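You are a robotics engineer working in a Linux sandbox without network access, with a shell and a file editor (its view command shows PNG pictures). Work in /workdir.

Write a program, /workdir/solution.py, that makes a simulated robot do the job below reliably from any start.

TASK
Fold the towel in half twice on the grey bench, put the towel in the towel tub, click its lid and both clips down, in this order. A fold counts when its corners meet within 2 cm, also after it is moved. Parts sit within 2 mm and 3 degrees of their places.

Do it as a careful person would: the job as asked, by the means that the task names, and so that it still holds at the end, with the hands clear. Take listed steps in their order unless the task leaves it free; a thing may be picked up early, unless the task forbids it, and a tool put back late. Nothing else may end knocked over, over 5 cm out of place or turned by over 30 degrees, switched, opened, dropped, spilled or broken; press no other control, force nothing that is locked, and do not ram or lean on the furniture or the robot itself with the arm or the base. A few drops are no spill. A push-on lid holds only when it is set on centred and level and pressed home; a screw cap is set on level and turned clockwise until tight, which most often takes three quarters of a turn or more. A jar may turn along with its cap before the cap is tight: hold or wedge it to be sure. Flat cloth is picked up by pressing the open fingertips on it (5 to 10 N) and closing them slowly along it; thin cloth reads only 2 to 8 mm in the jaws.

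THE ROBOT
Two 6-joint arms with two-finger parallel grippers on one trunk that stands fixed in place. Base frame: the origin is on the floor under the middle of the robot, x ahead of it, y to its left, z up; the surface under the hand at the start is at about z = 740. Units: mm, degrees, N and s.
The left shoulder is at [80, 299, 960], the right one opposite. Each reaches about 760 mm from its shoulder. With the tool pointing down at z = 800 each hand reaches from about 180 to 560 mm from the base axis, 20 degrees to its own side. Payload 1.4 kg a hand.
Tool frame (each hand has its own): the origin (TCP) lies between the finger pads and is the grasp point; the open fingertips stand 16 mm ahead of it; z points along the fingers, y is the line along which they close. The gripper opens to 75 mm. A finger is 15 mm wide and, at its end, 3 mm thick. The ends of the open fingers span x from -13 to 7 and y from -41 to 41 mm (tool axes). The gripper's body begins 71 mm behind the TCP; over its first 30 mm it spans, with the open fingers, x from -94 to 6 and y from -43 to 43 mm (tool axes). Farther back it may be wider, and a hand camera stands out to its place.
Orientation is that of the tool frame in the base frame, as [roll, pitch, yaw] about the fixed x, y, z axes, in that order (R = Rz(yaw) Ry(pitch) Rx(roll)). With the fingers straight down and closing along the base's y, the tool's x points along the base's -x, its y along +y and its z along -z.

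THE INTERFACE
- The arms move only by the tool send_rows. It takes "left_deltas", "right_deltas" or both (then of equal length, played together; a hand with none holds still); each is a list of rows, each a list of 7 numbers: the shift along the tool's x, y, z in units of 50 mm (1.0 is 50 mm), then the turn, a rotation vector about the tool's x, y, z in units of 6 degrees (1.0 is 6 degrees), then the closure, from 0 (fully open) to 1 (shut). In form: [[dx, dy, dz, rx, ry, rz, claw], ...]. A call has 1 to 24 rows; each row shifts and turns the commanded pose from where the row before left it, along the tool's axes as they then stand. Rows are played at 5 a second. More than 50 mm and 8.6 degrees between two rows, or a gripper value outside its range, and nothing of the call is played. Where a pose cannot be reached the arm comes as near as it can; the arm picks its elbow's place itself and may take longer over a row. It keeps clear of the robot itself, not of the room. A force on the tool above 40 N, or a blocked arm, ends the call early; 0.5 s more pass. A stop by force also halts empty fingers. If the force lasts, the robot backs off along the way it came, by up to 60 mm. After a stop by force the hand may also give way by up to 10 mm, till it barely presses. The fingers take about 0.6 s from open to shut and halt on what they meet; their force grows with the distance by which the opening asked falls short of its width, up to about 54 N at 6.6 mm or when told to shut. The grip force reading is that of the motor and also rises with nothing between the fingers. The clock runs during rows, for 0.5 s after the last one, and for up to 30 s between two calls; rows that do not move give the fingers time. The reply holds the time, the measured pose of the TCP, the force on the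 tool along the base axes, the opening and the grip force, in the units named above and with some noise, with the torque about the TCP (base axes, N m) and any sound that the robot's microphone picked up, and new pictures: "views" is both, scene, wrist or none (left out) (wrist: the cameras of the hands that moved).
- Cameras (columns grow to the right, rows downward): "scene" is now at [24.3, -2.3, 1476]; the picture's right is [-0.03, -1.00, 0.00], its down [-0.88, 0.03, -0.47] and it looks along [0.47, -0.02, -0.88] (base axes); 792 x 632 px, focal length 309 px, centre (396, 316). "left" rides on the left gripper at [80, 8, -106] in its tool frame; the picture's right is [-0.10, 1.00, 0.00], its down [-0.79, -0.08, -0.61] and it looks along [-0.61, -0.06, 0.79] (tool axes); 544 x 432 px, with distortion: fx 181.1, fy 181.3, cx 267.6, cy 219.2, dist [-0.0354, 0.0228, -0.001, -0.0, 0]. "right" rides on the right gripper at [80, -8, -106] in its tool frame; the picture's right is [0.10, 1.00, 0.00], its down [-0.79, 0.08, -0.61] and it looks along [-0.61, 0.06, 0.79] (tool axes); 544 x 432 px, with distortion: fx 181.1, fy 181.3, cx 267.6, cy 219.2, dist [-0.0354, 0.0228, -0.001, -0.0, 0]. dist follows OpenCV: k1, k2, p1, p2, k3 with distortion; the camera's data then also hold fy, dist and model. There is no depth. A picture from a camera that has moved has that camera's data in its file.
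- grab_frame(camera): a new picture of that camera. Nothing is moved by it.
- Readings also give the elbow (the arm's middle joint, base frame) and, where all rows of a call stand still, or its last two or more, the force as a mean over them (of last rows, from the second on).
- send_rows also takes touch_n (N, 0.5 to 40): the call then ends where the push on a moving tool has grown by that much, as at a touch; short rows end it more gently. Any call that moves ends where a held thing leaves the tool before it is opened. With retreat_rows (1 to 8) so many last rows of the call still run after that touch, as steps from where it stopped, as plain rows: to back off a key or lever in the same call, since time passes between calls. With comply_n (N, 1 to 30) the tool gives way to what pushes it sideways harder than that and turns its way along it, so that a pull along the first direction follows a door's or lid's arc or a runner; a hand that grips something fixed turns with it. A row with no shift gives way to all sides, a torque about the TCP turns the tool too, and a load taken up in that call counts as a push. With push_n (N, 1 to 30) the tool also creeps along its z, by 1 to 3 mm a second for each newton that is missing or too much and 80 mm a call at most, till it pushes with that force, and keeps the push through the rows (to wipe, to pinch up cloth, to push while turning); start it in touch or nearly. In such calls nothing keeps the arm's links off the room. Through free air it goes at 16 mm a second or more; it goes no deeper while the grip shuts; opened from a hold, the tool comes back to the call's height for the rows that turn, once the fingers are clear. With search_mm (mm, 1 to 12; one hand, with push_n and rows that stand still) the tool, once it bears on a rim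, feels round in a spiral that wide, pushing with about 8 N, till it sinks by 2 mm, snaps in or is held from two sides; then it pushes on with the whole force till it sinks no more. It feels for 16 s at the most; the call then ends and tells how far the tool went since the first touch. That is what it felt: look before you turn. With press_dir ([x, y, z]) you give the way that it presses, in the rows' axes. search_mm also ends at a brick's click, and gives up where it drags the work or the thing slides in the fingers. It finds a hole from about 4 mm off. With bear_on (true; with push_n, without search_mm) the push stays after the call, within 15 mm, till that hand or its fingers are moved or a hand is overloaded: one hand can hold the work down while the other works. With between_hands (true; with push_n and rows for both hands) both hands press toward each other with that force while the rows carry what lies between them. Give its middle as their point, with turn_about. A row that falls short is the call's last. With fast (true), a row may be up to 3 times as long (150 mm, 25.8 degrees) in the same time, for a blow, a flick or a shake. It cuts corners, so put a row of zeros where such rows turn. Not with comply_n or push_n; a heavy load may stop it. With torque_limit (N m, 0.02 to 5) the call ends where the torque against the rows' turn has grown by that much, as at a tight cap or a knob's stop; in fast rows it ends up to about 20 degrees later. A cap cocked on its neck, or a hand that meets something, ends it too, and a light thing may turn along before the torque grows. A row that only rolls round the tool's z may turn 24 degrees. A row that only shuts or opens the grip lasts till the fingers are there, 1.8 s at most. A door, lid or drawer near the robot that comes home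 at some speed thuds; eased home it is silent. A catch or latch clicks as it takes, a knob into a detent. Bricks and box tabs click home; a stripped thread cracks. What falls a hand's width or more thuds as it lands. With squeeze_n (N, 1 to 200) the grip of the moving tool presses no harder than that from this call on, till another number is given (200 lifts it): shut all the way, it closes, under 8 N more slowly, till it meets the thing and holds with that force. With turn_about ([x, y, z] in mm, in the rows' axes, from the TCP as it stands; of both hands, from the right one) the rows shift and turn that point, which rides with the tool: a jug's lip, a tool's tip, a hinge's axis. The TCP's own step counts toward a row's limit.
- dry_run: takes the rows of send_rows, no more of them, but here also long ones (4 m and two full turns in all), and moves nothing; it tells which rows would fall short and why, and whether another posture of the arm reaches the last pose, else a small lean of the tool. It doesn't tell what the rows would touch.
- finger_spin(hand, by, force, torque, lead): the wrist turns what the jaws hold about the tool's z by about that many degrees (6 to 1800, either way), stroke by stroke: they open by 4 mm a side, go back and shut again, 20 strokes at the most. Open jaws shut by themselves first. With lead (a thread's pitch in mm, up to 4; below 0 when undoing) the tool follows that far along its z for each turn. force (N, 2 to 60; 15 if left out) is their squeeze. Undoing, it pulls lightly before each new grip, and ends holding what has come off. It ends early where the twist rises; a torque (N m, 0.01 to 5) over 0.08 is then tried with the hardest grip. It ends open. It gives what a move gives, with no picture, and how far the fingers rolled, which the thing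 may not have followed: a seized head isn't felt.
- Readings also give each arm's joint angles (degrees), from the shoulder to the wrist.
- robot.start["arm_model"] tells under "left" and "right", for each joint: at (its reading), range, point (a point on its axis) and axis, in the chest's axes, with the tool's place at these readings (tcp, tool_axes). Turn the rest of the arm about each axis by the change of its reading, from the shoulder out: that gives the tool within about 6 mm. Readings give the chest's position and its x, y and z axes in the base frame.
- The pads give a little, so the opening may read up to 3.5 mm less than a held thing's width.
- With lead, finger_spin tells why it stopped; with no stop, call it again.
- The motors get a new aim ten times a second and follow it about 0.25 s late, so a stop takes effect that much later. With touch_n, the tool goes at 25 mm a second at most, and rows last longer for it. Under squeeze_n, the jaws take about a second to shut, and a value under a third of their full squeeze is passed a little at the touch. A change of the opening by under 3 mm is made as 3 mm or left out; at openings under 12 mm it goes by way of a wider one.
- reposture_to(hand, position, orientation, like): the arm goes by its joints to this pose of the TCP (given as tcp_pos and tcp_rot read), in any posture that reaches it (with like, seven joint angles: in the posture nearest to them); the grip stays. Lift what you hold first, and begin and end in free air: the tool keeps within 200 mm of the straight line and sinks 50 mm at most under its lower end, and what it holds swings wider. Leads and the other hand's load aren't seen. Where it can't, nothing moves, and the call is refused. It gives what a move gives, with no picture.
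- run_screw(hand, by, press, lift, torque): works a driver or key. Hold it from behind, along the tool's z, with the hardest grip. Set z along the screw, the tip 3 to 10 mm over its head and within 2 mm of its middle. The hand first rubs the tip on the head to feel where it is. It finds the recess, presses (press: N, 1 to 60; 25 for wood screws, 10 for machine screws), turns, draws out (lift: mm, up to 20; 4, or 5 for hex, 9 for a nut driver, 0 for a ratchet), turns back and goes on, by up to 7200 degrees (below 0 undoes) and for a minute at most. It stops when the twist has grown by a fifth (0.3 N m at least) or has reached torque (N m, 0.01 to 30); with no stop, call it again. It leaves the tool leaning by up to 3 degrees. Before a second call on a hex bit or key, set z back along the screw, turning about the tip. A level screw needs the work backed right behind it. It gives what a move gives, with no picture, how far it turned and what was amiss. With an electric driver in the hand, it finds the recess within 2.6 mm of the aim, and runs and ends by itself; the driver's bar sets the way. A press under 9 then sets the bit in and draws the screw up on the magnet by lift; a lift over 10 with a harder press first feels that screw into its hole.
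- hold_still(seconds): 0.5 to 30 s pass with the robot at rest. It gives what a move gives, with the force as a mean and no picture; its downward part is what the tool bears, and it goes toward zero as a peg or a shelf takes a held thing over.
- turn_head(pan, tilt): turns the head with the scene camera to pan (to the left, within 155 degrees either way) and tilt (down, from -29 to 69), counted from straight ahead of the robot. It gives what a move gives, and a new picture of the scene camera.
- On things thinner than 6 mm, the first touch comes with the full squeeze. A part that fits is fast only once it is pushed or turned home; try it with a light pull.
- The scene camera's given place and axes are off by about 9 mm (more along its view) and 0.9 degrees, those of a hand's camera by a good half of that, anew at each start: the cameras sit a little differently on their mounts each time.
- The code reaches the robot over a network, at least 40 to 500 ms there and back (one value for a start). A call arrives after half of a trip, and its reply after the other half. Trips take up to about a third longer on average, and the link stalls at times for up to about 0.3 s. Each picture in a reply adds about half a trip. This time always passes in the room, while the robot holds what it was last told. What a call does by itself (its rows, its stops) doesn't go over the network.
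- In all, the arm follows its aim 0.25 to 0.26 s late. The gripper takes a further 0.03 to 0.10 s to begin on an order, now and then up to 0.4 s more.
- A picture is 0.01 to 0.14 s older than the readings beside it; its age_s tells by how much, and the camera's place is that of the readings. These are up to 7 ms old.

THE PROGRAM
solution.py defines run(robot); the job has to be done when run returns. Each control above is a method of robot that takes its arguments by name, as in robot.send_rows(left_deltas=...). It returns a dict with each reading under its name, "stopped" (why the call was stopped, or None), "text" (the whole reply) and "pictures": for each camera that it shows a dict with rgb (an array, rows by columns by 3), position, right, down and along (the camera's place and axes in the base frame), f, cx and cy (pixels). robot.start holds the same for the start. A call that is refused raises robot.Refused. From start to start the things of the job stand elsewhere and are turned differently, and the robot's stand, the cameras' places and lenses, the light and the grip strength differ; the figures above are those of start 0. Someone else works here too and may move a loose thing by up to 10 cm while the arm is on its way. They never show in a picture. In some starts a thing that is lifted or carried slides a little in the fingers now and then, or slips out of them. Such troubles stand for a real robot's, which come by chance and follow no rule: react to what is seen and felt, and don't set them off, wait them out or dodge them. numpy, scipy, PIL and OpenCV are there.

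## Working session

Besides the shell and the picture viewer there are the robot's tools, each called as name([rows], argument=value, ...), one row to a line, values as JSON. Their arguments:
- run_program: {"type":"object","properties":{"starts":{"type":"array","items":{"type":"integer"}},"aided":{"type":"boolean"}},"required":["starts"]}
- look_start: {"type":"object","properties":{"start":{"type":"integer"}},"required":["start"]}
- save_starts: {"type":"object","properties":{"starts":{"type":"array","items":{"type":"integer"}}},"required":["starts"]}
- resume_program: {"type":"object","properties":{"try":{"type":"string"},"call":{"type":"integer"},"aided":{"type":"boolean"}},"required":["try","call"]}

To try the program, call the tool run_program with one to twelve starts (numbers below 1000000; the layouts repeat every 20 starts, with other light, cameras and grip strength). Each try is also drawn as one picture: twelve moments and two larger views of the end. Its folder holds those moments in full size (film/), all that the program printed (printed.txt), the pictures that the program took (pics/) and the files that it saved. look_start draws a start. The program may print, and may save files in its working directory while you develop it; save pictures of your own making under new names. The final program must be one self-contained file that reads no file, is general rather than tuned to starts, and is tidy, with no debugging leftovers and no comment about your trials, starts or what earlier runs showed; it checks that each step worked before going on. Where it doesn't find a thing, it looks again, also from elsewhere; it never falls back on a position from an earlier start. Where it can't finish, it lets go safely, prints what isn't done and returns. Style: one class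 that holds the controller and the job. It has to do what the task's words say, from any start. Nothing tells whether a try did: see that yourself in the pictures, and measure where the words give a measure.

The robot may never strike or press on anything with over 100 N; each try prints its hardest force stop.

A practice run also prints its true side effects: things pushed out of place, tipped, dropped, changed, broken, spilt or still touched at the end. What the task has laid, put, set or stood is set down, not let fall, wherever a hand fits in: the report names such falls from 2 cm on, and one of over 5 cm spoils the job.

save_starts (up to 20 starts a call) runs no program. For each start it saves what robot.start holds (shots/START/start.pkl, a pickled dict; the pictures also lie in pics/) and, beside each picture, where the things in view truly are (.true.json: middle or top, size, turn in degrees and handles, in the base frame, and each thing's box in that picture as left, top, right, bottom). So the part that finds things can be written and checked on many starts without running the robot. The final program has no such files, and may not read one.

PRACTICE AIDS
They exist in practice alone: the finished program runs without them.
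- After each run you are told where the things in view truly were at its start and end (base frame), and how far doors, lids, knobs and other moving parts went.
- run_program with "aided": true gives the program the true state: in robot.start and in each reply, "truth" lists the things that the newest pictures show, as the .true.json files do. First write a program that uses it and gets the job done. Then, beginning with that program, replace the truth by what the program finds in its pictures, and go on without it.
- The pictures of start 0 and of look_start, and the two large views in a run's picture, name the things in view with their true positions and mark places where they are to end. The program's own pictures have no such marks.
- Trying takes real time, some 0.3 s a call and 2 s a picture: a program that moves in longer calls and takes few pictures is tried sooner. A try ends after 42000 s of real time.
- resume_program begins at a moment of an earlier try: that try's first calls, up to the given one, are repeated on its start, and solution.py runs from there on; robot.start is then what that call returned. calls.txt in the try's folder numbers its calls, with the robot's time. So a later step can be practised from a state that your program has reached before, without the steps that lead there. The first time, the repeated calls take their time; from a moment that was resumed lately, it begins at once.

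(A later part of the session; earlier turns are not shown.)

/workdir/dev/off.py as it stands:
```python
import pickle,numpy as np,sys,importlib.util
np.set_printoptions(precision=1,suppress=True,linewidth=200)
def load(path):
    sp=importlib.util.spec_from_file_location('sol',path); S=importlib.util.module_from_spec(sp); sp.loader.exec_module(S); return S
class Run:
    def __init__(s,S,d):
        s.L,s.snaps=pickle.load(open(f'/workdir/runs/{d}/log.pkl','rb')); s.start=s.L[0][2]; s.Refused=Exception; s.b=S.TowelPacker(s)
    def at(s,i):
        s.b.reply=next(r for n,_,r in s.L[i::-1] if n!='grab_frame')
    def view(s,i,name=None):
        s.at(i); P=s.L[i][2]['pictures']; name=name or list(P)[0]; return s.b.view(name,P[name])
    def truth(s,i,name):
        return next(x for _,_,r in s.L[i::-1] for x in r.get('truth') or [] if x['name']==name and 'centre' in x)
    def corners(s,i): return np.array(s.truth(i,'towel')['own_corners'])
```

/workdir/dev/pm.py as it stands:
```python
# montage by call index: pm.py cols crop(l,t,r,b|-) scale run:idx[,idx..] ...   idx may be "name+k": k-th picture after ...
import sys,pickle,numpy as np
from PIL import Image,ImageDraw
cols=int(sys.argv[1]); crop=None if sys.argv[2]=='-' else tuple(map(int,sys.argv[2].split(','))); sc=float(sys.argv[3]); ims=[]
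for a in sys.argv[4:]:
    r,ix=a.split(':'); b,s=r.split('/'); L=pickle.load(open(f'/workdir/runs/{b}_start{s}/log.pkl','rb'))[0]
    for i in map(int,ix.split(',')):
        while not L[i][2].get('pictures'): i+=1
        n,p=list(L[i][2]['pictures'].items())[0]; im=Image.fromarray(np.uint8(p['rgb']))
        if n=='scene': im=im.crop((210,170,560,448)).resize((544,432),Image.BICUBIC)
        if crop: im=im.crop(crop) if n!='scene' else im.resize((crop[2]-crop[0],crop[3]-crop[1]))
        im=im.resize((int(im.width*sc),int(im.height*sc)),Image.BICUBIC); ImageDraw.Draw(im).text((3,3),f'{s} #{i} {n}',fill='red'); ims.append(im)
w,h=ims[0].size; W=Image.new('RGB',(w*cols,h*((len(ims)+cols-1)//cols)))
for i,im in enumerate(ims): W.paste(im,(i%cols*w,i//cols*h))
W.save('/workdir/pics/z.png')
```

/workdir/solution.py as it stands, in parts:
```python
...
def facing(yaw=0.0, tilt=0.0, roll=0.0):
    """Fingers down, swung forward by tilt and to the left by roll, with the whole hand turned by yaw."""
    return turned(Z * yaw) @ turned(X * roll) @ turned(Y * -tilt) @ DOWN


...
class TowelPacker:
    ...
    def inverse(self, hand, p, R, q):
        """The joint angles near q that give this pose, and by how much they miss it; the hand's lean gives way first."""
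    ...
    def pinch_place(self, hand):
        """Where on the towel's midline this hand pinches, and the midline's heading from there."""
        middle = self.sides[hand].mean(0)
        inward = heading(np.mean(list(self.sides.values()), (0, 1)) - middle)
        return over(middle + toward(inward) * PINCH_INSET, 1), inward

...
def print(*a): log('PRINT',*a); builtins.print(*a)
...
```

```bash
cd /workdir/dev && python3 - <<'EOF'
from off import *
S=load('/workdir/solution.py'); R=Run(S,'053_start242'); B=R.b
print(B.arms['right']['range'].tolist())
B.__dict__.update(pickle.loads(R.snaps[max(j for j in R.snaps if j<=26)]))
print(B.sides, B.pinch_place('right'))
for yaw in (90,100,105,110,115,120):
  for tilt in (0,10,20):
    q,m=B.inverse('right',np.array([399,-347,791.]),S.facing(yaw,tilt),np.array([0,30,80,60,90,0.])); print(yaw,tilt,q,round(m,1))
EOF
cut -c1-240 ../runs/053_start250/log.txt | head -150
```

```text
[[-148.0, 173.0], [-88.0, 118.0], [2.0, 175.0], [-88.0, 88.0], [2.0, 178.0], [-118.0, 118.0]]
{'left': array([[488. , -16.9, 742. ],
       [205.6, -51.5, 742. ]]), 'right': array([[ 258.1, -400.3,  742. ],
       [ 514. , -375. ,  742. ]])} (array([ 381.8, -348.9,  741. ]), np.float64(96.34317742361512))
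90 0 [ -0.5  26.1 114.2  39.8  90.  -90.5] 0.0
90 10 [ -6.   26.  112.9  42.2  80.1 -96. ] 0.0
90 20 [ -11.4   27.7  110.5   45.9   70.4 -102.1] 0.0
100 0 [  -0.6   24.7  116.3   39.    90.  -100.6] 0.0
100 10 [  -6.    26.1  112.8   43.9   80.4 -106.3] 0.0
100 20 [ -11.2   29.2  108.2   50.1   71.4 -112.4] 0.0
105 0 [  -0.8   24.   117.3   38.7   90.  -105.8] 0.0
105 10 [  -6.1   26.1  112.8   44.7   80.7 -111.4] 0.0
105 20 [ -10.4   29.6  107.5   51.2   72.9 -115. ] 2.4
110 0 [  -1.    23.4  118.3   38.3   90.  -111. ] 0.0
110 10 [  -5.7   26.1  112.8   45.3   81.6 -115. ] 1.5
110 20 [  -9.    29.7  107.2   51.5   75.2 -115. ] 7.4
115 0 [  -0.9   22.9  119.1   38.    90.5 -115. ] 1.3
115 10 [  -4.4   26.2  112.8   45.3   83.7 -115. ] 6.6
115 20 [  -7.6   30.   106.8   52.    77.5 -115. ] 12.3
120 0 [   0.3   23.1  119.3   37.7   92.5 -115. ] 6.6
120 10 [  -3.1   26.4  112.8   45.4   85.9 -115. ] 11.7
120 20 [  -6.2   30.3  106.3   52.6   79.9 -115. ] 17.2
#1 t4 r4 park  l(261 559 241) e2 o75.0 r(262 -561 243) e3 o75.0 | d 281 295 353 351 x456 c0(258 -343 743) c3(255 10.0 741) top 764 tub(584 193 769 93 0) lid(340 162 750 -87 0) clips 100 100
    refine (scene (lid) 0.83)(342 169 0.00 -0.00 0.00 93)
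    refine (scene (tub) 0.88)(586 200 93)
    refine (left (lid towel) 0.79)(346 153 -0.00 -0.00 0.01 93)
    refine (right (lid towel) 0.79)(347 161 0.00 -0.01 0.00 93)
#3 t12 r12 hover  l(410 -35 53) e3 o39.0 r(404 -309 52) e2 o39.0 | 
    refine (left (towel) 0.56)
    refine (right (towel) 0.54)
    see_side (left 291)
    see_side (right 282)
    find_bench_end ((402 -356 740) -0.25)
#6 t18 r17 drag_towel  l(378 104 109) e3 o39.0 r(518 -242 74) e4 o75.0 | 
#7 t23 r27 drag_towel  r(550 -244 27.9) e4 o75.0 | d 295 295 354 358 x464 c0(280 -355 743) c3(266 -1.0 741) top 745
#8 t25 r29 drag_towel  r(404 -311 69) e3 o75.0 | 
#9 t30 r32 hover  l(412 -34 55) e5 o39.0 r(421 -310 53) e2 o39.0 | 
    see_side (left 291)
    see_side (right 298)
#12 t35 r42 press  l(421 -38 1.4) e1 o39.0 r(427 -313 3.2) e3 o38.9 | 
    see_side (left 291)
    see_pinch (left (297 -1.00 4.4) 39)
    see_side (right 285)
    see_pinch (right (293 -0.28 2.7) 39)
#15 t46 r97 pinch  l(422 -36 1.9) e2 o1.9 r(427 -314 2.9) e1 o1.9 | d 257 258 357 359 x441 c0(299 -356 743) c3(285 1.0 741) top 757
    see_side (left 255)
    see_pinch (left (260 -1.7 6.0) 1.9)
    see_side (right 258)
    see_pinch (right (258 1.6 24.9) 1.9)
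#18 t56 r134 release  r(425 -317 49) e4 o55.4 | d 288 255 351 357 x447 c0(291 -349 744) c3(285 2.0 741) top 756
#19 t58 r140 hover  r(425 -316 50) e2 o39.4 | 
    see_side (right 291)
#21 t62 r152 press  r(433 -310 3.2) e2 o39.4 | 
    see_side (right 284)
    see_pinch (right (285 -0.51 1.7) 39)
#23 t69 r182 pinch  r(435 -310 2.8) e3 o1.8 | d 259 258 357 358 x444 c0(312 -357 744) c3(283 -1.0 741) top 762
    see_side (right 262)
    see_pinch (right (261 -2.3 21.0) 1.8)
#25 t77 r219 release  r(433 -312 50) e3 o55.4 | d 290 256 355 357 x451 c0(305 -355 744) c3(284 0.00 741) top 756
#26 t79 r225 hover  r(434 -312 51) e2 o39.4 | 
    see_side (right 293)
#28 t83 r238 press  r(447 -309 3.1) e3 o39.2 | 
    see_side (right 289)
    see_pinch (right (286 0.96 0.43) 39)
#30 t90 r271 pinch  r(447 -309 3.1) e2 o1.8 | d 261 258 357 358 x445 c0(325 -361 744) c3(282 -6.0 741) top 760
    see_side (right 263)
    see_pinch (right (261 -2.6 21.9) 1.8)
#32 t94 r291 release  r(444 -310 50) e3 o54.9 | d 285 257 356 356 x451 c0(318 -359 744) c3(282 -4.0 741) top 756
#33 t96 r297 hover  r(445 -310 50) e2 o38.9 | 
    see_side (right 290)
#35 t100 r311 press  r(454 -308 3.4) e2 o38.7 | 
    see_side (right 283)
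    see_pinch (right (282 0.10 3.3) 39)
#37 t105 r333 pinch  r(457 -308 3.1) e3 o1.8 | d 259 260 357 358 x446 c0(338 -364 744) c3(280 -11.0 741) top 760
    see_side (right 262)
    see_pinch (right (260 -2.2 22.1) 1.8)
#39 t109 r350 release  r(455 -311 50) e3 o55.0 | d 280 257 355 357 x449 c0(327 -362 744) c3(281 -9.0 741) top 757
#40 t111 r356 hover  r(454 -309 50) e2 o39.0 | 
    see_side (right 284)
#42 t115 r369 release  l(421 -35 47) e5 o55.0 | d 279 282 353 357 x455 c0(327 -363 744) c3(270 -14.0 741) top 758
#43 t120 r372 drag_towel  l(391 102 110) e2 o55.0 r(334 -255 68) e3 o74.7 | 
#44 t124 r381 drag_towel  r(305 -259 28.7) e3 o74.7 | d 293 290 357 354 x461 c0(289 -372 741) c3(245 -17.0 741) top 750
#45 t127 r382 drag_towel  r(459 -309 72) e1 o74.7 | 
#46 t131 r386 hover  l(425 -35 50) e4 o38.7 r(444 -312 53) e2 o39.0 | 
    see_side (left 289)
    see_side (right 292)
#49 t136 r395 press  l(400 -40 2.2) e3 o38.7 r(432 -319 2.9) e3 o39.0 | d 293 289 357 355 x461 c0(289 -372 741) c3(245 -17.0 741) top 749
    see_side (right 289)
    see_pinch (right (293 3.7 4.4) 39)
    see_side (left 286)
    see_pinch (left (292 -1.5 10.5) 39)
#52 t141 r413 press  l(400 -44 2.7) e3 o38.6 r(431 -320 2.6) e4 o39.0 | d 293 289 357 355 x461 c0(289 -372 741) c3(245 -17.0 741) top 750
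    see_side (right 287)
    see_pinch (right (294 1.7 4.0) 39)
    see_side (left 285)
    see_pinch (left (292 -2.3 10.0) 39)
#55 t146 r433 press  l(396 -42 2.6) e3 o38.7 r(429 -321 2.8) e3 o39.0 | 
    see_side (right 286)
    see_pinch (right (294 -0.49 3.5) 39)
    see_side (left 285)
    see_pinch (left (292 1.4 9.5) 39)
#58 t151 r453 press  l(398 -45 2.4) e2 o38.7 | 
    see_side (left 285)
    see_pinch (left (292 -0.47 9.8) 39)
#60 t157 r476 pinch  l(399 -44 2.5) e2 o1.9 r(428 -322 2.9) e3 o1.9 | d 260 258 357 358 x444 c0(308 -371 741) c3(258 -17.0 741) top 763
    see_side (right 260)
    see_pinch (right (261 -2.7 27.0) 1.9)
    see_side (left 255)
    see_pinch (left (262 -2.1 8.0) 1.9)
#63 t162 r498 release  r(425 -324 49) e4 o54.6 | d 288 255 355 358 x450 c0(296 -368 741) c3(259 -14.0 741) top 756
#64 t164 r504 hover  r(431 -322 51) e2 o38.6 | 
    see_side (right 287)
#66 t168 r517 press  r(436 -315 2.9) e2 o38.6 | 
    see_side (right 285)
    see_pinch (right (285 2.6 0.18) 39)
#68 t172 r533 press  r(435 -316 2.7) e3 o38.6 | 
    see_side (right 284)
    see_pinch (right (285 1.7 0.19) 39)
#70 t176 r547 press  r(433 -316 2.8) e3 o38.6 | 
    see_side (right 283)
    see_pinch (right (285 -0.38 0.27) 39)
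#72 t182 r570 pinch  r(434 -316 2.8) e4 o1.9 | d 260 259 358 359 x445 c0(317 -373 741) c3(257 -20.0 741) top 761
    see_side (right 259)
    see_pinch (right (261 -2.7 21.6) 1.9)
#74 t186 r588 release  r(430 -317 49) e3 o55.0 | d 289 258 354 354 x449 c0(305 -370 741) c3(257 -19.0 741) top 756
#75 t188 r593 hover  r(436 -315 52) e2 o39.0 | 
    see_side (right 290)
#77 t192 r606 press  r(444 -312 3.2) e3 o38.9 | d 290 258 354 354 x450 c0(305 -370 741) c3(257 -19.0 741) top 756
    see_side (right 285)
    see_pinch (right (285 3.0 -2.0) 39)
#79 t196 r621 press  r(441 -312 3.0) e3 o38.9 | 
    see_side (right 283)
    see_pinch (right (285 0.86 -1.8) 39)
   >> 81 ['stopped in row 8 (right hand): the held thing left the tool']
   >> 82 ['stopped in row 3 (right hand): the held thing left the tool']
#83 t205 r658 pinch  r(441 -312 3.0) e2 o1.9 | d 260 263 358 357 x446 c0(327 -376 739) c3(256 -25.0 741) top 761
    see_side (right 257)
    see_pinch (right (261 -2.8 21.6) 1.9)
#85 t209 r677 release  r(434 -313 47) e7 o55.0 | d 278 259 356 356 x448 c0(319 -374 739) c3(257 -23.0 741) top 757
#86 t211 r682 hover  r(439 -312 50) e4 o39.0 | 
    see_side (right 279)
#88 t215 r692 release  l(397 -42 49) e3 o55.0 | d 281 271 354 357 x451 c0(319 -375 738) c3(250 -27.0 741) top 756
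#89 t220 r696 drag_towel  l(367 96 110) e1 o55.0 r(322 -262 69) e5 o75.0 | 
#90 t224 r704 drag_towel  r(286 -271 30) e6 o75.0 | d 294 289 346 356 x462 c0(270 -374 716) c3(225 -31 741) top 750
#91 t226 r705 drag_towel  r(447 -313 68) e4 o75.0 | 
#92 t231 r708 hover  l(400 -45 53) e3 o39.8 r(429 -315 51) e4 o39.4 | 
    see_side (left 286)
    see_side (right 267)
#95 t237 r713 drag_towel  l(370 97 109) e2 o39.8 r(514 -241 69) e6 o75.0 | 
#96 t242 r723 drag_towel  r(558 -236 21.4) e12 o75.0 | d 288 288 312 356 x461 c0(348 -366 677) c3(244 -78 741) top 750
#97 t244 r726 drag_towel  r(419 -328 66) e7 o75.0 | d 288 288 313 356 x461 c0(348 -367 678) c3(244 -78 741) top 750
#98 t249 r729 hover  l(382 -57 54) e3 o39.8 r(437 -324 49) e5 o39.0 | 
    see_side (left 287)
    see_side (right 273)
#101 t255 r734 drag_towel  l(352 82 109) e2 o39.8 r(335 -280 70) e3 o75.0 | 
#102 t260 r743 drag_towel  r(293 -292 29.5) e6 o75.0 | d 294 290 293 331 x445 c0(284 -359 662) c3(231 -81 741) top 749
#103 t262 r746 drag_towel  r(460 -318 67) e5 o75.0 | d 294 290 294 330 x445 c0(284 -360 662) c3(231 -81 741) top 749
#104 t266 r749 hover  l(397 -81 56) e5 o39.8 r(444 -323 51) e3 o38.7 | 
    see_side (left 288)
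    see_side (right 286)
#107 t272 r759 press  l(384 -105 3.4) e3 o37.0 r(414 -323 2.9) e6 o38.6 | d 292 287 297 331 x443 c0(286 -363 663) c3(233 -81 741) top 751
    see_side (right 260)
    see_pinch (right (292 -0.51 -6.3) 39)
    see_side (left 282)
    see_pinch (left (287 2.2 8.8) 37)
#110 t277 r775 press  l(385 -105 3.5) e3 o37.8 | d 292 287 297 331 x443 c0(286 -363 662) c3(233 -81 741) top 751
    see_side (left 282)
    see_pinch (left (287 1.5 8.2) 38)
#112 t281 r788 press  l(387 -105 3.1) e3 o37.8 | d 292 287 297 332 x444 c0(286 -363 662) c3(233 -81 741) top 751
    see_side (left 282)
    see_pinch (left (287 -0.21 7.1) 38)
#114 t286 r810 pinch  l(388 -105 3.3) e2 o1.9 r(416 -323 2.6) e4 o1.8 | d 255 255 295 327 x424 c0(309 -358 664) c3(247 -80 741) top 756
```

```bash
cd /workdir/dev && grep -h "see_pinch.*) [0-9]\.[0-9])" ../runs/053_start253/log.txt ../runs/048_start202/log.txt; grep -n "pinch  " ../runs/053_start253/log.txt ../runs/048_start202/log.txt | cut -c1-200; python3 pm.py 4 60,40,484,400 0.95 053/250:13,14,16,17,22,24,29,31,36,38,61,73
```

```text
    see_pinch (right (260 0.47 11.7) 1.9)
    see_pinch (left (263 -4.3 36) 2.2)
    see_pinch (left (265 -4.6 8.6) 1.9)
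    see_pinch (right (260 -0.66 8.5) 1.9)
    see_pinch (left (264 -2.4 26.1) 1.9)
    see_pinch (right (259 -0.41 7.8) 1.9)
    see_pinch (left (264 -1.4 41) 1.9)
    see_pinch (right (260 -0.93 8.1) 1.9)
    see_pinch (left (261 1.3 44) 1.9)
    see_pinch (right (256 -0.51 11.3) 1.9)
    see_pinch (left (270 -4.3 -13.5) 1.9)
    see_pinch (right (262 -1.2 8.9) 1.9)
    see_pinch (left (261 -0.72 27.6) 2.1)
    see_pinch (right (259 -0.22 7.7) 1.8)
../runs/053_start253/log.txt:23:#15 t36 r69 pinch  l(432 96 -0.96) e5 o0.0 r(430 -181 2.7) e3 o1.9 | d 255 293 356 357 x451 c0(295 -216 743) c3(293 140 741) top 757
../runs/053_start253/log.txt:35:#24 t51 r139 pinch  l(432 92 -0.61) e2 o2.2 | d 265 254 357 358 x444 c0(297 -220 744) c3(287 137 741) top 768
../runs/053_start253/log.txt:66:#50 t107 r274 pinch  l(422 103 -0.78) e3 o1.9 r(429 -174 2.5) e2 o1.9 | d 259 259 356 358 x444 c0(299 -217 744) c3(274 139 741) top 757
../runs/053_start253/log.txt:106:#83 t172 r415 pinch  l(450 119 -1.3) e5 o1.9 r(441 -155 3.0) e3 o1.9 | d 258 260 357 358 x447 c0(308 -189 744) c3(305 168 741) top 758
../runs/053_start253/log.txt:139:#112 t232 r549 pinch  l(406 131 -1.2) e3 o1.9 r(406 -145 2.7) e2 o1.9 | d 257 256 358 355 x444 c0(276 -181 743) c3(263 177 741) top 760 lid(386 296 750 -92 0) clips 10
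../runs/053_start253/log.txt:174:#142 t297 r694 pinch  l(439 134 -1.2) e3 o1.9 r(423 -136 2.8) e2 o1.9 | d 253 254 350 358 x435 c0(291 -167 743) c3(302 183 741) top 757
../runs/053_start253/log.txt:209:#172 t359 r815 pinch  l(471 132 -1.6) e4 o1.9 r(456 -137 2.9) e5 o1.9 | d 259 259 353 357 x439 c0(321 -172 743) c3(328 181 741) top 756
../runs/048_start202/log.txt:26:#17 t42 r82 pinch  l(360 -69 -0.72) e3 o2.1 r(379 -342 1.9) e1 o1.8 | d 257 255 357 357 x441 c0(246 -392 743) c3(229 -35 741) top 761
```

View /workdir/pics/z.png

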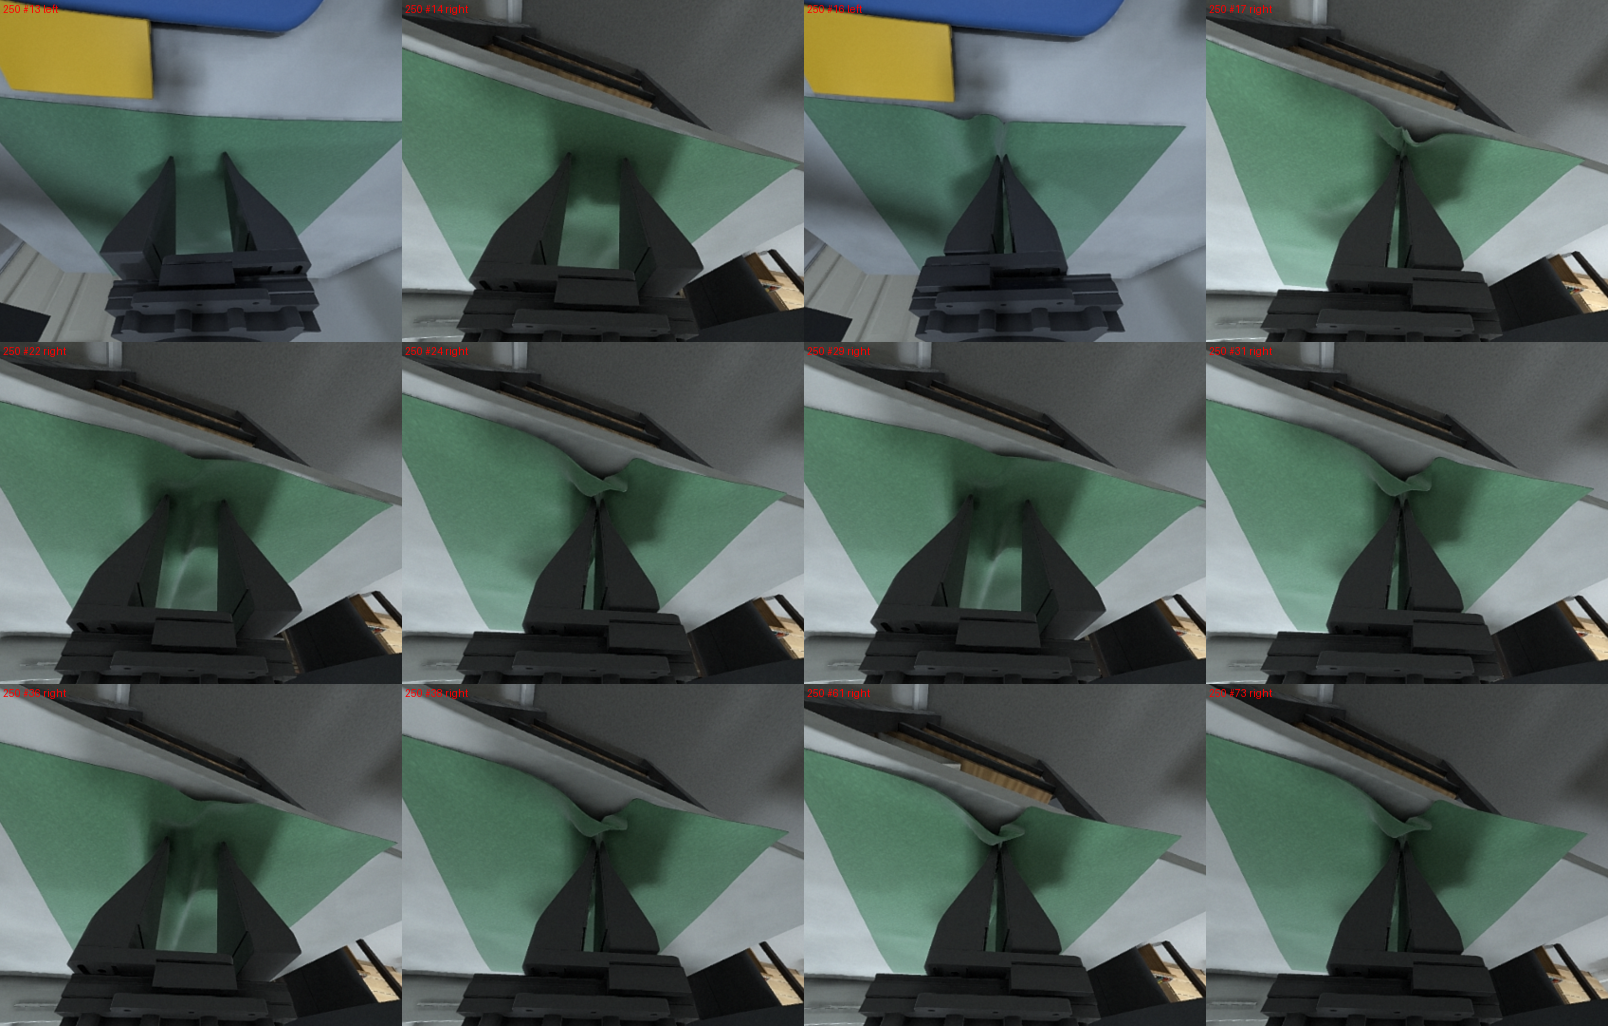

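```bash
cd /workdir/dev && cat p2.py p3.py p4.py; ls ../runs | cut -c1-3 | uniq -c | tail -25
```

```text
# every pinch attempt: class by hand
import sys,re,glob,numpy as np,collections
rows=[]
for d in sorted(glob.glob('/workdir/runs/0[2-9]?_start*')):
    try: txt=open(d+'/log.txt').read()
    except Exception: continue
    b=int(d.split('/')[-1][:3]); last={}; n=0; after=0
    if b<int(sys.argv[1]) or ' park ' not in txt[:40]: continue
    for l in txt.split('\n'):
        m=re.match(r'#(\d+) t\d+ r\d+ pinch +l.* r\(',l)
        if m: n+=1; after=2; call=int(m[1])
        m=re.match(r' +see_pinch \((\w+) \((\S+) (\S+) ([^)]+)\) ([^)]+)\)',l)
        if m:
            h=m[1]; u,v,notch,o=map(float,m.groups()[1:]); sd=1 if h=='left' else -1
            ln,off=(u,v+sd*{'left':4.3,'right':1.3}[h]*(b==35)) if b>=35 else (u+v,(u-v)/2)
            if after:
                after-=1
                c='empty' if o<1.5 else 'gather' if ln<last[h][0]-43 else 'off' if abs(off)>5.5 else 'notch' if notch>14 else 'ok'
                rows.append(dict(h=h,n=n,c=c,ln0=last[h][0],off0=last[h][1],no0=last[h][2],ln=ln,off=off,notch=notch,o=o,d=d.split('/')[-1],call=call,b=b))
            last[h]=ln,off,notch
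if __name__=='__main__':
  for h in('left','right'):
    for first in(1,0): print(h,first,dict(collections.Counter(r['c'] for r in rows if r['h']==h and (r['n']==1)==first and r['b']!=35)))
  for r in sorted(rows,key=lambda r:(r['h'],r['c'])):
    if r['n']==1 and r['c']!='ok' and r['b']!=35: print('{h} {c} before {ln0:.0f} {off0:.1f} {no0:.1f} after {ln:.0f} {off:.1f} {notch:.0f} o{o} {d} {call}'.format(**r))
  for h in('left','right'): print(h,'ok',np.percentile([[r[k] for k in('ln0','off0','no0','ln','off','notch')] for r in rows if r['h']==h and r['n']==1 and r['c']=='ok' and r['b']!=35],[10,50,90],axis=0).round(1).T.tolist())
# accepted pinch against the first fold's corner distance
import sys,re,glob,numpy as np
R=[]
for d in sorted(glob.glob('/workdir/runs/0[3-9]?_start*')):
    try: txt=open(d+'/log.txt').read()
    except Exception: continue
    b=int(d.split('/')[-1][:3])
    if b<int(sys.argv[1]) or ' park ' not in txt[:40]: continue
    last={}; F=[]
    for l in txt.split('\n'):
        m=re.match(r' +see_pinch \((\w+) \((\S+) (\S+) ([^)]+)\) ([^)]+)\)',l)
        if m: last[m[1]]=tuple(map(float,m.groups()[1:]))
        m=re.match(r'#\d+ t\d+ r\d+ first_fold .*\| d (\d+) (\d+)',l)
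        if m: F.append((int(m[1]),int(m[2])))
    if len(F)>=3:
        for h,k in(('right',0),('left',1)): R.append((h,*last[h],F[0][k],F[-1][k],d.split('/')[-1]))
for h in('left','right'):
    print(h,'notch/off -> hanging, laid:',' | '.join('%.0f/%.1f>%d,%d'%(r[3],r[2],r[5],r[6])+(' '+r[7][9:] if r[6]>10 else '') for r in sorted(R,key=lambda r:r[3]) if r[0]==h))
# geometry at the last press against the pinch's outcome
import sys,re,glob,pickle,numpy as np
from off import *
S=load('/workdir/solution.py'); rows=[]
for d in sorted(glob.glob('/workdir/runs/0[3-9]?_start*')):
    b=int(d.split('/')[-1][:3])
    if b<int(sys.argv[1]) or not glob.glob(d+'/log.pkl'): continue
    txt=open(d+'/log.txt').read()
    if ' park ' not in txt[:40]: continue
    R=Run(S,d.split('/')[-1]); L=R.L; B=R.b
    P=[int(m) for m in re.findall(r'#(\d+) t\d+ r\d+ press ',txt)]
    for n,(k,line) in enumerate(re.findall(r'#(\d+) t\d+ r\d+ pinch (.*)',txt)):
        k=int(k)
        for h in('left','right'):
            if ' %s('%h[0] not in line.split('|')[0]: continue
            pics=[i for i,(nm,kw,r) in enumerate(L) if nm=='grab_frame' and kw['camera']==h]
            i0=max(i for i in pics if i<k); i1=min(i for i in pics if i>k); out=[]
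            for i in(i0,i1):
                B.__dict__.update(pickle.loads(R.snaps[max(j for j in R.snaps if j<=i)])); v=R.view(i); B.view=lambda n,v=v:v
                r=S.TowelPacker.see_pinch(B,h); tip,Rr=B.pose(h); c=B.see_side(v,tip[2]-741); del B.view
                al=S.heading(c[0]-c[1]); out.append((*r,(c.mean(0)-tip)@S.toward(al+90),S.wrapped(S.heading(Rr[:,1])-al,180),tip[2]-740,*(Rr[2,:2]*57.3)))
            rows.append((h,n,d.split('/')[-1],*out,L[i1][2].get(h+'_opening') or B.opening(h)))
pickle.dump(rows,open('/tmp/p4.pkl','wb'))
for h in('left','right'):
    print(h,'| before: len off notch inset skew z pitch roll | after len off notch')
    for r in sorted([r for r in rows if r[0]==h],key=lambda r:r[4][2]): print(r[1],r[2][:3]+r[2][9:],' '.join('%5.1f'%x for x in r[3]),'|',' '.join('%5.1f'%x for x in r[4][:3]),r[5])
     12 029
     10 030
      1 031
     12 032
      1 033
     12 034
     12 035
      1 036
      1 037
      1 038
      1 039
      1 040
      1 041
     12 042
      1 043
      1 044
      1 045
      1 046
     12 047
     12 048
      1 049
      1 050
      1 051
     12 052
     12 053
```

```bash
cd /workdir/dev && python3 p3.py 34; echo; python3 p4.py 42
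```

```text
left notch/off -> hanging, laid: -14/-1.5>9,7 | -14/-4.3>8,5 | -9/-1.7>10,6 | 1/-0.6>15,8 | 1/-0.9>12,7 | 1/124.0>10,8 | 1/-0.4>18,7 | 2/-3.3>16,7 | 2/0.3>14,7 | 5/-2.3>7,5 | 5/131.0>7,5 | 6/129.0>10,7 | 6/-2.2>17,7 | 6/131.0>8,5 | 7/-2.7>23,9 | 7/-1.4>4,5 | 7/-0.2>11,4 | 7/-0.3>10,6 | 7/-0.3>13,6 | 7/127.0>15,10 | 7/0.2>14,7 | 7/0.7>20,7 | 7/-0.1>13,6 | 8/-0.7>7,5 | 8/-0.7>8,10 | 8/129.0>21,6 | 8/0.6>15,4 | 8/0.1>9,6 | 8/-2.4>9,6 | 8/-2.9>8,3 | 8/-4.7>17,7 | 8/127.0>5,9 | 8/-2.1>20,5 | 8/-3.2>2,10 | 8/132.0>9,8 | 8/-2.7>15,9 | 9/0.1>14,6 | 9/-4.5>17,10 | 9/0.7>19,7 | 9/-0.4>6,8 | 9/-0.1>24,7 | 9/-0.1>10,6 | 9/-2.8>7,7 | 9/0.0>14,6 | 9/2.2>5,7 | 10/-0.9>13,5 | 10/1.6>20,7 | 10/-0.7>9,6 | 10/-0.3>11,6 | 10/0.9>14,7 | 10/128.0>13,11 118 | 10/128.0>16,10 | 10/-0.5>13,7 | 10/0.9>13,6 | 10/0.8>13,7 | 10/0.2>7,9 | 10/0.5>12,7 | 10/-0.9>22,7 | 10/-0.4>13,7 | 10/-1.6>17,6 | 10/1.1>19,7 | 11/-0.9>21,6 | 11/-1.3>3,7 | 11/-4.7>56,36 141 | 11/-1.4>16,13 199 | 11/0.7>14,7 | 11/-2.0>3,5 | 11/-2.7>5,6 | 12/-1.5>4,8 | 12/-1.4>4,6 | 12/0.4>13,7 | 12/-1.5>3,5 | 12/126.0>11,7 | 12/1.7>42,13 158 | 12/2.9>18,6 | 12/0.8>15,7 | 14/1.1>13,10 | 17/-1.4>43,8 | 24/0.5>92,14 203 | 28/-0.7>117,89 202
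right notch/off -> hanging, laid: -3/-3.0>53,34 250 | 2/4.4>7,6 | 2/2.0>6,6 | 2/2.8>10,8 | 3/130.0>16,6 | 3/-1.8>10,7 | 3/3.2>10,7 | 4/1.6>17,6 | 4/1.4>15,8 | 4/-0.1>10,4 | 4/131.0>8,6 | 4/0.0>7,5 | 4/-0.4>8,5 | 4/0.1>9,5 | 5/-1.5>12,7 | 5/130.0>9,6 | 5/-0.5>19,5 | 5/132.0>6,5 | 5/-0.6>9,8 | 5/130.0>8,9 | 6/2.3>7,7 | 6/-1.0>7,5 | 6/3.0>8,9 | 6/130.0>8,9 | 6/0.6>21,8 | 6/-1.4>6,6 | 6/2.3>6,9 | 6/2.3>12,9 | 6/-0.4>12,5 | 6/-1.8>7,6 | 6/-0.2>6,7 | 6/130.0>5,9 | 6/130.0>6,7 | 6/-1.2>10,6 | 6/-1.9>7,8 | 6/-0.2>7,7 | 6/-1.2>9,6 | 6/-0.7>7,6 | 6/3.3>7,6 | 7/130.0>8,8 | 7/2.0>8,10 | 7/0.4>6,10 | 7/-0.4>11,10 | 7/-0.3>7,9 | 7/-1.2>6,7 | 7/-0.9>6,9 | 7/-0.4>10,8 | 7/130.0>7,7 | 7/0.6>19,7 | 7/1.0>7,7 | 7/0.6>9,8 | 7/0.1>18,8 | 7/-0.8>7,8 | 7/-1.2>24,6 | 7/-0.5>16,6 | 7/0.2>15,5 | 8/-0.9>7,7 | 8/-0.2>13,5 | 8/-0.6>12,13 227 | 8/130.0>9,9 | 8/-0.2>7,6 | 8/-1.6>6,9 | 8/-1.2>10,7 | 8/-0.4>22,7 | 8/-0.6>20,4 | 8/-0.1>10,9 | 8/0.0>22,7 | 9/-0.1>20,7 | 9/-1.1>14,5 | 9/-0.5>11,8 | 9/-1.2>7,5 | 9/0.7>11,7 | 9/-1.1>8,8 | 9/-0.2>8,9 | 10/-0.4>19,9 | 10/-0.1>19,5 | 11/0.4>5,6 | 12/1.0>10,5 | 14/2.2>9,6 | 15/1.3>5,5

left | before: len off notch inset skew z pitch roll | after len off notch
6 053253 296.5  -0.7   1.9  44.5   5.8  -1.8  -0.6  -2.1 | 269.9  -4.3 -13.5 1.9
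0 053253 296.5   1.0   4.3  41.1   8.2  -0.6  -0.3  -1.1 | 288.9  16.0  -1.0 0.0
0 048217 293.6   0.6  -4.1  39.0   5.4   2.9 -14.6  -0.7 | 258.8  -0.6   0.7 2.0
0 052237 294.6   0.4  -4.0  39.3   6.3   3.6 -14.7  -0.2 | 258.9  -0.9   0.8 2.0
0 053247 297.8  -0.8   3.5  42.4   9.5   2.3  -3.2  -0.5 | 262.1  -0.4   1.4 1.9
0 047197 294.5  -0.9  -4.5  39.1   5.9   1.9 -15.0  -0.5 | 260.0  -3.3   1.5 1.9
0 052227 299.0   0.8   1.6  40.5  10.5   2.1  -0.4  -0.6 | 260.9   0.3   1.9 1.9
0 048209 298.5  -1.1   4.9  39.2  10.0   0.1  -0.3   0.2 | 289.7 -13.0   4.7 0.0
0 053250 297.2  -1.0   4.4  41.1   8.6   1.4  -6.4  -0.7 | 260.2  -1.7   6.0 1.9
7 053250 287.5  -0.2   7.1  40.8  12.0   3.1 -12.1  -0.8 | 255.8  -2.7   6.6 1.9
1 052234 290.9  -0.6  -3.7  38.1  12.3   2.6  -8.7  -0.4 | 258.9  -0.2   6.7 1.8
0 048208 298.5  -0.7   3.7  41.4   8.5   2.5  -0.3  -0.5 | 260.7   0.2   7.1 1.9
0 048200 299.0   0.1   3.3  40.8   8.3   0.7  -0.3  -0.5 | 261.6   0.7   7.2 1.8
0 052225 297.9   0.2   4.4  42.8   8.7   1.5  -0.3  -0.8 | 264.2  -0.0   7.4 1.8
2 052230 289.5  -0.8   6.4  36.8  10.5   2.9 -11.9  -0.5 | 259.9  -0.7   7.7 1.8
0 053246 299.2   0.5   4.4  42.3   9.1   1.1  -0.4  -0.6 | 263.2   0.1   7.8 1.9
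0 052226 298.5   0.7   3.3  42.0   8.5   0.7  -0.3  -0.7 | 264.0   0.6   7.8 1.9
4 053250 291.8  -0.5   9.8  39.2   7.4   2.4  -9.0  -0.3 | 261.6  -2.1   8.0 1.9
0 042160 299.4   0.4   4.6  42.9   9.1   1.2  -0.4  -0.2 | 261.0   1.4   8.1 2.0
0 042165 298.2   0.5   4.8  42.3   8.7   2.0  -0.2  -0.1 | 260.4   1.5   8.3 1.7
2 053253 294.7  -1.0   8.3  38.5  10.2  -0.7  -0.6  -2.2 | 264.9  -4.6   8.6 1.9
0 047186 299.4   0.2   4.5  42.6   8.8   0.3  -0.5  -0.6 | 264.0   0.1   8.7 2.0
0 047194 298.6  -0.3   3.2  40.5   9.5   1.5  -3.3  -0.4 | 260.8   0.7   8.9 2.0
0 053259 298.0  -0.1   4.1  40.7   8.8   2.8  -3.5  -0.2 | 261.1  -0.4   8.9 1.9
0 047190 297.1  -1.0   3.7  40.5   8.5   2.7  -6.1  -0.3 | 260.8  -0.1   9.1 1.8
0 052236 299.2   0.6   3.5  39.0   8.9   1.8   0.0  -0.7 | 262.0   0.0   9.4 2.0
0 053249 298.3   0.4   5.1  38.8  10.1   0.8  -0.5   0.4 | 263.4   2.2   9.4 2.1
0 048212 298.3  -0.5   3.7  40.0   8.3   3.0  -0.3  -0.7 | 261.4  -0.9   9.6 2.0
0 053240 298.2  -1.2   4.4  38.2  10.4   1.8   0.1  -0.6 | 261.3  -0.6   9.7 1.9
0 042161 298.6   0.4   4.1  42.8   9.4   0.0  -0.5  -0.3 | 261.8   0.8   9.7 1.8
0 047169 298.7  -0.6   5.2  37.8   9.9   1.1  -0.2  -0.1 | 264.4   1.6   9.7 1.9
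0 053241 298.4   0.1   3.3  39.5   9.5   1.0  -0.0  -0.9 | 262.5  -0.3   9.7 1.8
0 053245 298.7   0.8   4.5  41.4   9.6   1.2  -0.3  -0.8 | 260.6   0.9   9.7 1.6
0 047178 299.0  -0.4   5.4  38.9   9.3   1.3  -0.1   0.5 | 264.1   0.9  10.0 1.9
0 048201 299.1   0.3   4.1  42.8   8.9  -0.1  -0.5  -0.9 | 262.5   0.8  10.0 1.9
0 048219 297.3   0.9   4.0  38.7   9.3   2.0  -2.7  -0.4 | 262.4   0.2  10.2 2.0
1 053244 292.6   0.5   7.8  34.8  11.6   1.4  -5.3  -1.0 | 262.5  -1.6  10.4 1.9
0 052224 298.2   0.1   5.2  41.5   9.2   2.5  -3.4  -0.3 | 259.8  -0.4  10.4 1.8
0 053258 299.2  -0.4   5.3  38.4   9.4   0.9  -0.3  -0.1 | 262.1   1.1  10.4 1.9
0 047196 299.2  -0.8   5.5  42.3   9.3   1.4  -0.6  -0.6 | 261.2  -0.9  10.4 2.0
0 047184 298.4   0.8   4.8  41.2   9.0   2.4  -3.2  -0.3 | 261.3  -0.9  10.6 2.0
0 048215 293.2   0.1   5.1  38.2   9.5   2.5 -14.6  -0.2 | 258.1  -1.3  10.7 1.9
0 047199 298.5  -0.9   3.5  42.0   8.6   0.9  -3.2  -0.8 | 263.5  -1.4  10.8 1.9
0 052238 298.5  -0.7   5.3  38.3   9.3   1.5  -0.0   0.1 | 264.4   0.7  10.9 1.9
0 052223 294.2   0.2   3.3  36.0   9.3   1.2 -14.4  -0.3 | 259.1  -1.4  11.5 1.9
0 052222 298.8   0.4   4.2  42.8   9.1  -0.2  -0.4  -0.8 | 262.7  -2.9  11.5 2.2
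0 048211 298.1  -0.8   5.2  37.3   9.6  -0.3  -3.1  -0.5 | 262.7  -1.5  11.5 1.9
0 047193 298.6   0.3   4.6  41.5   9.0   2.5  -0.3  -0.6 | 261.4   0.4  11.6 1.9
1 052222 286.1   0.3  11.2  32.4  12.5   0.9 -17.8  -0.5 | 256.3  -1.5  11.6 1.9
1 048209 295.1   1.0  -4.1  40.1  12.0   0.1  -0.5   0.6 | 260.9   2.9  11.7 2.0
0 052233 297.8   0.1   4.4  39.4   8.9   2.6   0.1  -0.7 | 261.0   0.8  12.1 2.0
0 048205 298.2   1.1   4.7  40.1   8.9   0.0  -0.2  -0.8 | 261.3   1.1  14.3 1.8
0 047187 297.5   0.7   3.3  42.8   9.4   1.8  -3.3  -0.6 | 260.1  -1.4  16.9 1.9
0 053244 298.3   1.0   5.0  42.3   9.0   0.5  -0.3  -1.0 | 261.7  -0.8  23.3 2.0
0 048203 292.7   0.5   5.3  38.8   9.9   1.2 -14.5  -0.1 | 260.7   0.5  24.4 2.0
0 053242 299.0   0.6   4.0  42.3   9.3  -1.3  -0.2  -0.8 | 262.9  -2.0  25.1 1.8
3 053253 294.7  -0.5  23.8  43.0  10.2  -1.1  -0.6  -2.1 | 264.0  -2.4  26.1 1.9
0 052230 296.0   0.5   3.5  42.6   8.4   2.1  -6.3  -0.6 | 264.0  -1.7  27.5 1.8
1 052230 290.0   0.5   6.8  38.2  10.3   2.7 -11.7  -0.6 | 253.6   2.2  27.6 2.0
0 048202 299.0   0.8   4.5  42.7   9.3  -0.9  -0.1  -1.1 | 260.8  -0.7  27.6 2.1
0 052234 298.0   0.3   3.6  44.0   9.5   1.6  -3.4  -0.5 | 263.8  -2.1  31.7 1.8
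1 053253 296.2  -0.3  -1.0  37.9   7.9  -0.4  -0.1  -2.1 | 262.9  -4.3  36.4 2.2
4 053253 293.6   0.8  39.1  40.2  12.0  -1.1  -0.2  -2.2 | 264.1  -1.4  41.4 1.9
5 053253 295.0   0.6  36.5  37.1   8.7  -1.5  -0.7  -2.0 | 260.8   1.3  43.6 1.9
right | before: len off notch inset skew z pitch roll | after len off notch
0 048203 294.0   0.3   3.4  40.3   9.5   1.8  -0.3  -0.1 | 286.1 -12.0  -3.4 0.0
7 053250 291.9  -0.5  -6.3  40.3  20.6   2.9  -1.2  -0.1 | 262.5  -3.0  -2.6 1.8
1 048203 286.7   1.2  -5.6  37.6  11.7   1.3  -0.3   1.3 | 260.7   2.8   1.9 2.0
0 052226 292.5   0.6   1.8  40.5   9.4   3.3  -0.3  -0.1 | 260.7  -0.1   3.8 1.9
0 048208 293.6  -0.7   2.2  41.0   9.3   1.9  -0.4   0.2 | 261.4  -1.5   4.6 1.9
0 047190 293.3   0.3   3.5  41.6   9.8   2.0  -0.8   0.0 | 260.8  -1.0   5.5 2.0
0 042160 294.3   0.6   2.9  41.7  10.5   3.2  -0.4  -0.1 | 260.7   0.7   5.6 2.0
0 048200 295.1  -0.2   2.7  40.7   9.8   2.3  -0.3   0.2 | 261.1  -1.4   5.7 1.8
0 047187 293.3  -1.0   2.2  38.9  11.4   2.3  -0.1  -0.0 | 258.8  -0.4   5.9 1.9
0 047199 295.9  -0.2   4.0  41.4  10.7   1.7  -0.4   0.0 | 259.1  -1.8   6.0 1.9
0 052233 293.0   0.1   3.3  41.9   9.4   2.6  -0.5   0.0 | 262.9  -0.2   6.0 2.0
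1 052230 294.1  -1.0   2.8  37.2  10.7   1.9  -0.2  -0.2 | 258.2  -1.5   6.0 1.8
0 052234 293.8   0.6   3.6  41.1  11.0   2.7  -0.3   0.0 | 258.4  -1.2   6.2 1.8
0 042165 293.7   0.9   3.0  41.1  10.0   2.2  -0.3  -0.1 | 259.5   0.5   6.2 2.0
0 053241 294.1   0.2   2.6  40.9  10.8   2.2  -0.4  -0.2 | 261.4  -0.7   6.4 2.0
0 052236 294.2  -0.4   2.5  40.9  10.2   1.2  -0.4   0.1 | 261.2  -1.2   6.4 2.0
0 047194 293.2  -0.9   2.5  40.4  11.1   2.0  -0.5  -0.1 | 260.7  -0.2   6.4 2.0
0 052223 294.9   0.6   3.6  40.5   9.4   3.3  -0.3   0.1 | 261.0   0.4   6.6 1.9
0 048211 294.5   0.2   3.7  38.9   9.2   3.0  -0.1   0.2 | 259.2  -0.4   6.7 1.9
0 048212 295.2  -0.0   3.7  40.8   8.5   1.4  -0.4   0.0 | 261.8  -0.3   6.8 2.0
0 047193 294.5   0.5   3.4  41.5   9.8   1.9  -0.2   0.1 | 261.4  -0.9   6.9 1.9
0 047178 294.3  -0.2   3.8  38.5   7.8   2.8  -0.1  -0.4 | 259.4  -1.2   6.9 1.9
0 053249 294.4  -0.8   3.6  38.3   8.6   2.4  -0.1   0.2 | 260.0  -0.4   6.9 1.9
0 048217 293.3   0.7   3.0  41.4  10.0   1.5  -0.5   0.0 | 261.0   1.0   7.0 2.0
0 052230 294.2   0.7   3.1  40.9  10.1   2.0  -0.3  -0.4 | 258.6  -0.4   7.2 2.0
0 052238 294.4   0.9   3.2  38.0   7.7   3.3  -0.3   0.1 | 259.9  -0.8   7.3 1.9
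0 047169 293.7   0.6   3.6  37.8   8.8   3.0   0.1  -0.3 | 259.1   0.5   7.3 1.9
0 053259 295.7  -0.9   4.2  40.1  10.8   1.3  -0.3  -0.1 | 258.1  -1.2   7.3 1.9
0 052225 294.3   0.2   2.3  38.5  10.1   1.5  -0.2  -0.1 | 260.4   0.1   7.3 1.8
0 053247 294.0   0.3   2.7  37.7  11.4   2.3  -0.2  -0.1 | 259.0   0.2   7.4 1.9
0 048215 294.4   1.1   3.2  38.4   8.8   2.6   0.0  -0.3 | 261.9  -0.5   7.4 1.9
0 048201 295.5  -1.1   3.3  42.0  10.8   2.2  -0.5   0.1 | 259.4  -0.9   7.5 1.9
0 047186 293.4  -0.0   3.0  41.0  10.3   3.1  -0.5  -0.0 | 260.2  -0.2   7.6 2.0
0 052227 294.0  -1.0   2.7  40.9  11.2   2.4  -0.5   0.1 | 258.8  -0.5   7.6 1.9
0 053258 294.3  -0.7   3.6  37.3   8.2   2.7  -0.4  -0.0 | 258.8  -1.6   7.7 1.9
0 048202 296.0   0.2   3.7  38.2  10.9   2.4  -0.1  -0.1 | 259.1  -0.2   7.7 1.8
3 053253 287.7   0.4   5.1  42.8  11.7   2.7  -0.6   0.1 | 258.6  -0.4   7.8 1.9
0 053244 294.8   0.1   3.7  41.0  10.9   2.7  -0.3  -0.0 | 258.3  -0.2   8.0 1.8
0 053240 294.5   0.9   3.3  39.5  11.1   2.8  -0.3  -0.1 | 258.4  -0.4   8.1 1.9
4 053253 290.9  -0.8   5.0  38.0  12.3   3.0  -0.5   0.5 | 259.6  -0.9   8.1 1.9
0 042161 294.5   1.0   3.0  40.0  11.3   2.1  -0.3  -0.2 | 260.7   1.5   8.3 1.8
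0 052224 295.5   0.4   3.9  40.7  10.5   1.9  -0.6   0.4 | 260.3  -0.6   8.3 1.8
0 048205 294.9  -0.0   3.8  41.2  10.8   2.5  -0.4  -0.1 | 258.3  -0.1   8.4 2.0
0 048219 294.8   0.6   4.0  40.2  10.9   1.7  -0.2  -0.2 | 258.3   0.0   8.4 2.0
2 053253 290.3  -0.4   4.0  40.7  10.9   2.8  -0.4  -0.0 | 260.3  -0.7   8.5 1.9
0 053245 294.6  -0.6   3.0  38.0  10.5   1.8  -0.2   0.3 | 259.2  -1.1   8.7 1.6
1 053244 293.9   0.9   3.9  38.4  11.5   2.1  -0.2   0.1 | 256.4  -0.1   8.7 1.8
2 052230 293.3   0.3   3.3  38.8  10.7   1.9  -0.2  -0.1 | 257.0  -0.5   8.8 1.8
6 053253 290.4  -0.6   5.5  44.0   8.5   2.8  -0.9   0.1 | 261.6  -1.2   8.9 1.9
0 053246 295.5   0.5   3.5  39.6  11.2   2.9  -0.3  -0.1 | 257.2   0.7   9.0 1.8
0 047197 294.1   0.9   3.1  41.7  10.3   2.6  -0.3  -0.6 | 260.7  -1.1   9.1 1.9
0 052237 294.5   0.6   3.8  40.8  11.2   1.2  -0.6  -0.2 | 261.4  -0.2   9.2 1.6
0 047196 295.8  -0.5   3.3  39.0  11.1   1.1  -0.4   0.1 | 258.2  -0.4   9.6 2.0
0 047184 294.2   0.2   3.3  40.1  10.9   1.7  -0.4   0.1 | 257.9  -0.1  10.0 1.8
0 048209 295.2   1.1   3.9  37.0   8.4   2.3   0.1   0.1 | 263.1   0.4  10.9 2.0
5 053253 289.5  -0.5   7.0  39.6  12.9   3.1  -0.3   0.4 | 256.3  -0.5  11.3 1.9
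0 053253 294.0  -0.1   3.7  42.8   9.8   2.9  -0.5   0.0 | 260.4   0.5  11.7 1.9
3 052222 290.3  -0.3  -4.3  40.6   9.3   3.0  -0.8   1.5 | 262.2   1.3  14.6 1.9
0 052222 295.8  -0.9   2.9  40.2  10.6   1.4  -0.4  -0.0 | 277.5  -7.9  15.7 0.6
0 053242 295.1  -0.1   3.4  39.6  11.7   1.3  -0.4  -0.2 | 253.9 -14.1  16.7 1.3
1 053250 285.0  -0.5   1.7  36.2   8.5   3.2  -0.3  -0.2 | 260.6  -2.3  21.0 1.8
5 053250 285.0  -0.4   0.3  37.0   8.4   2.8   0.1  -0.7 | 260.6  -2.7  21.6 1.9
6 053250 285.0   0.9  -1.8  38.8   7.7   3.0  -0.1  -0.5 | 261.2  -2.8  21.6 1.9
2 053250 286.4   1.0   0.4  36.7   6.9   3.1   0.1  -0.4 | 261.3  -2.6  21.9 1.8
3 053250 281.6   0.1   3.3  38.2   7.7   3.4  -0.1  -0.3 | 260.3  -2.2  22.1 1.8
1 052222 294.5  -0.4   1.3  40.3   9.4   2.7  -1.0   1.3 | 262.8   1.2  23.5 1.9
2 052222 293.1  -0.3  -5.6  39.6   9.2   2.8  -0.6   1.1 | 260.3   1.3  24.0 1.9
0 053250 293.4  -0.3   2.7  39.8   9.8   3.2  -0.4  -0.2 | 258.0   1.6  24.9 1.9
4 053250 294.1  -0.5   3.5  37.0   6.9   2.8   0.0  -0.6 | 260.9  -2.7  27.0 1.9
```

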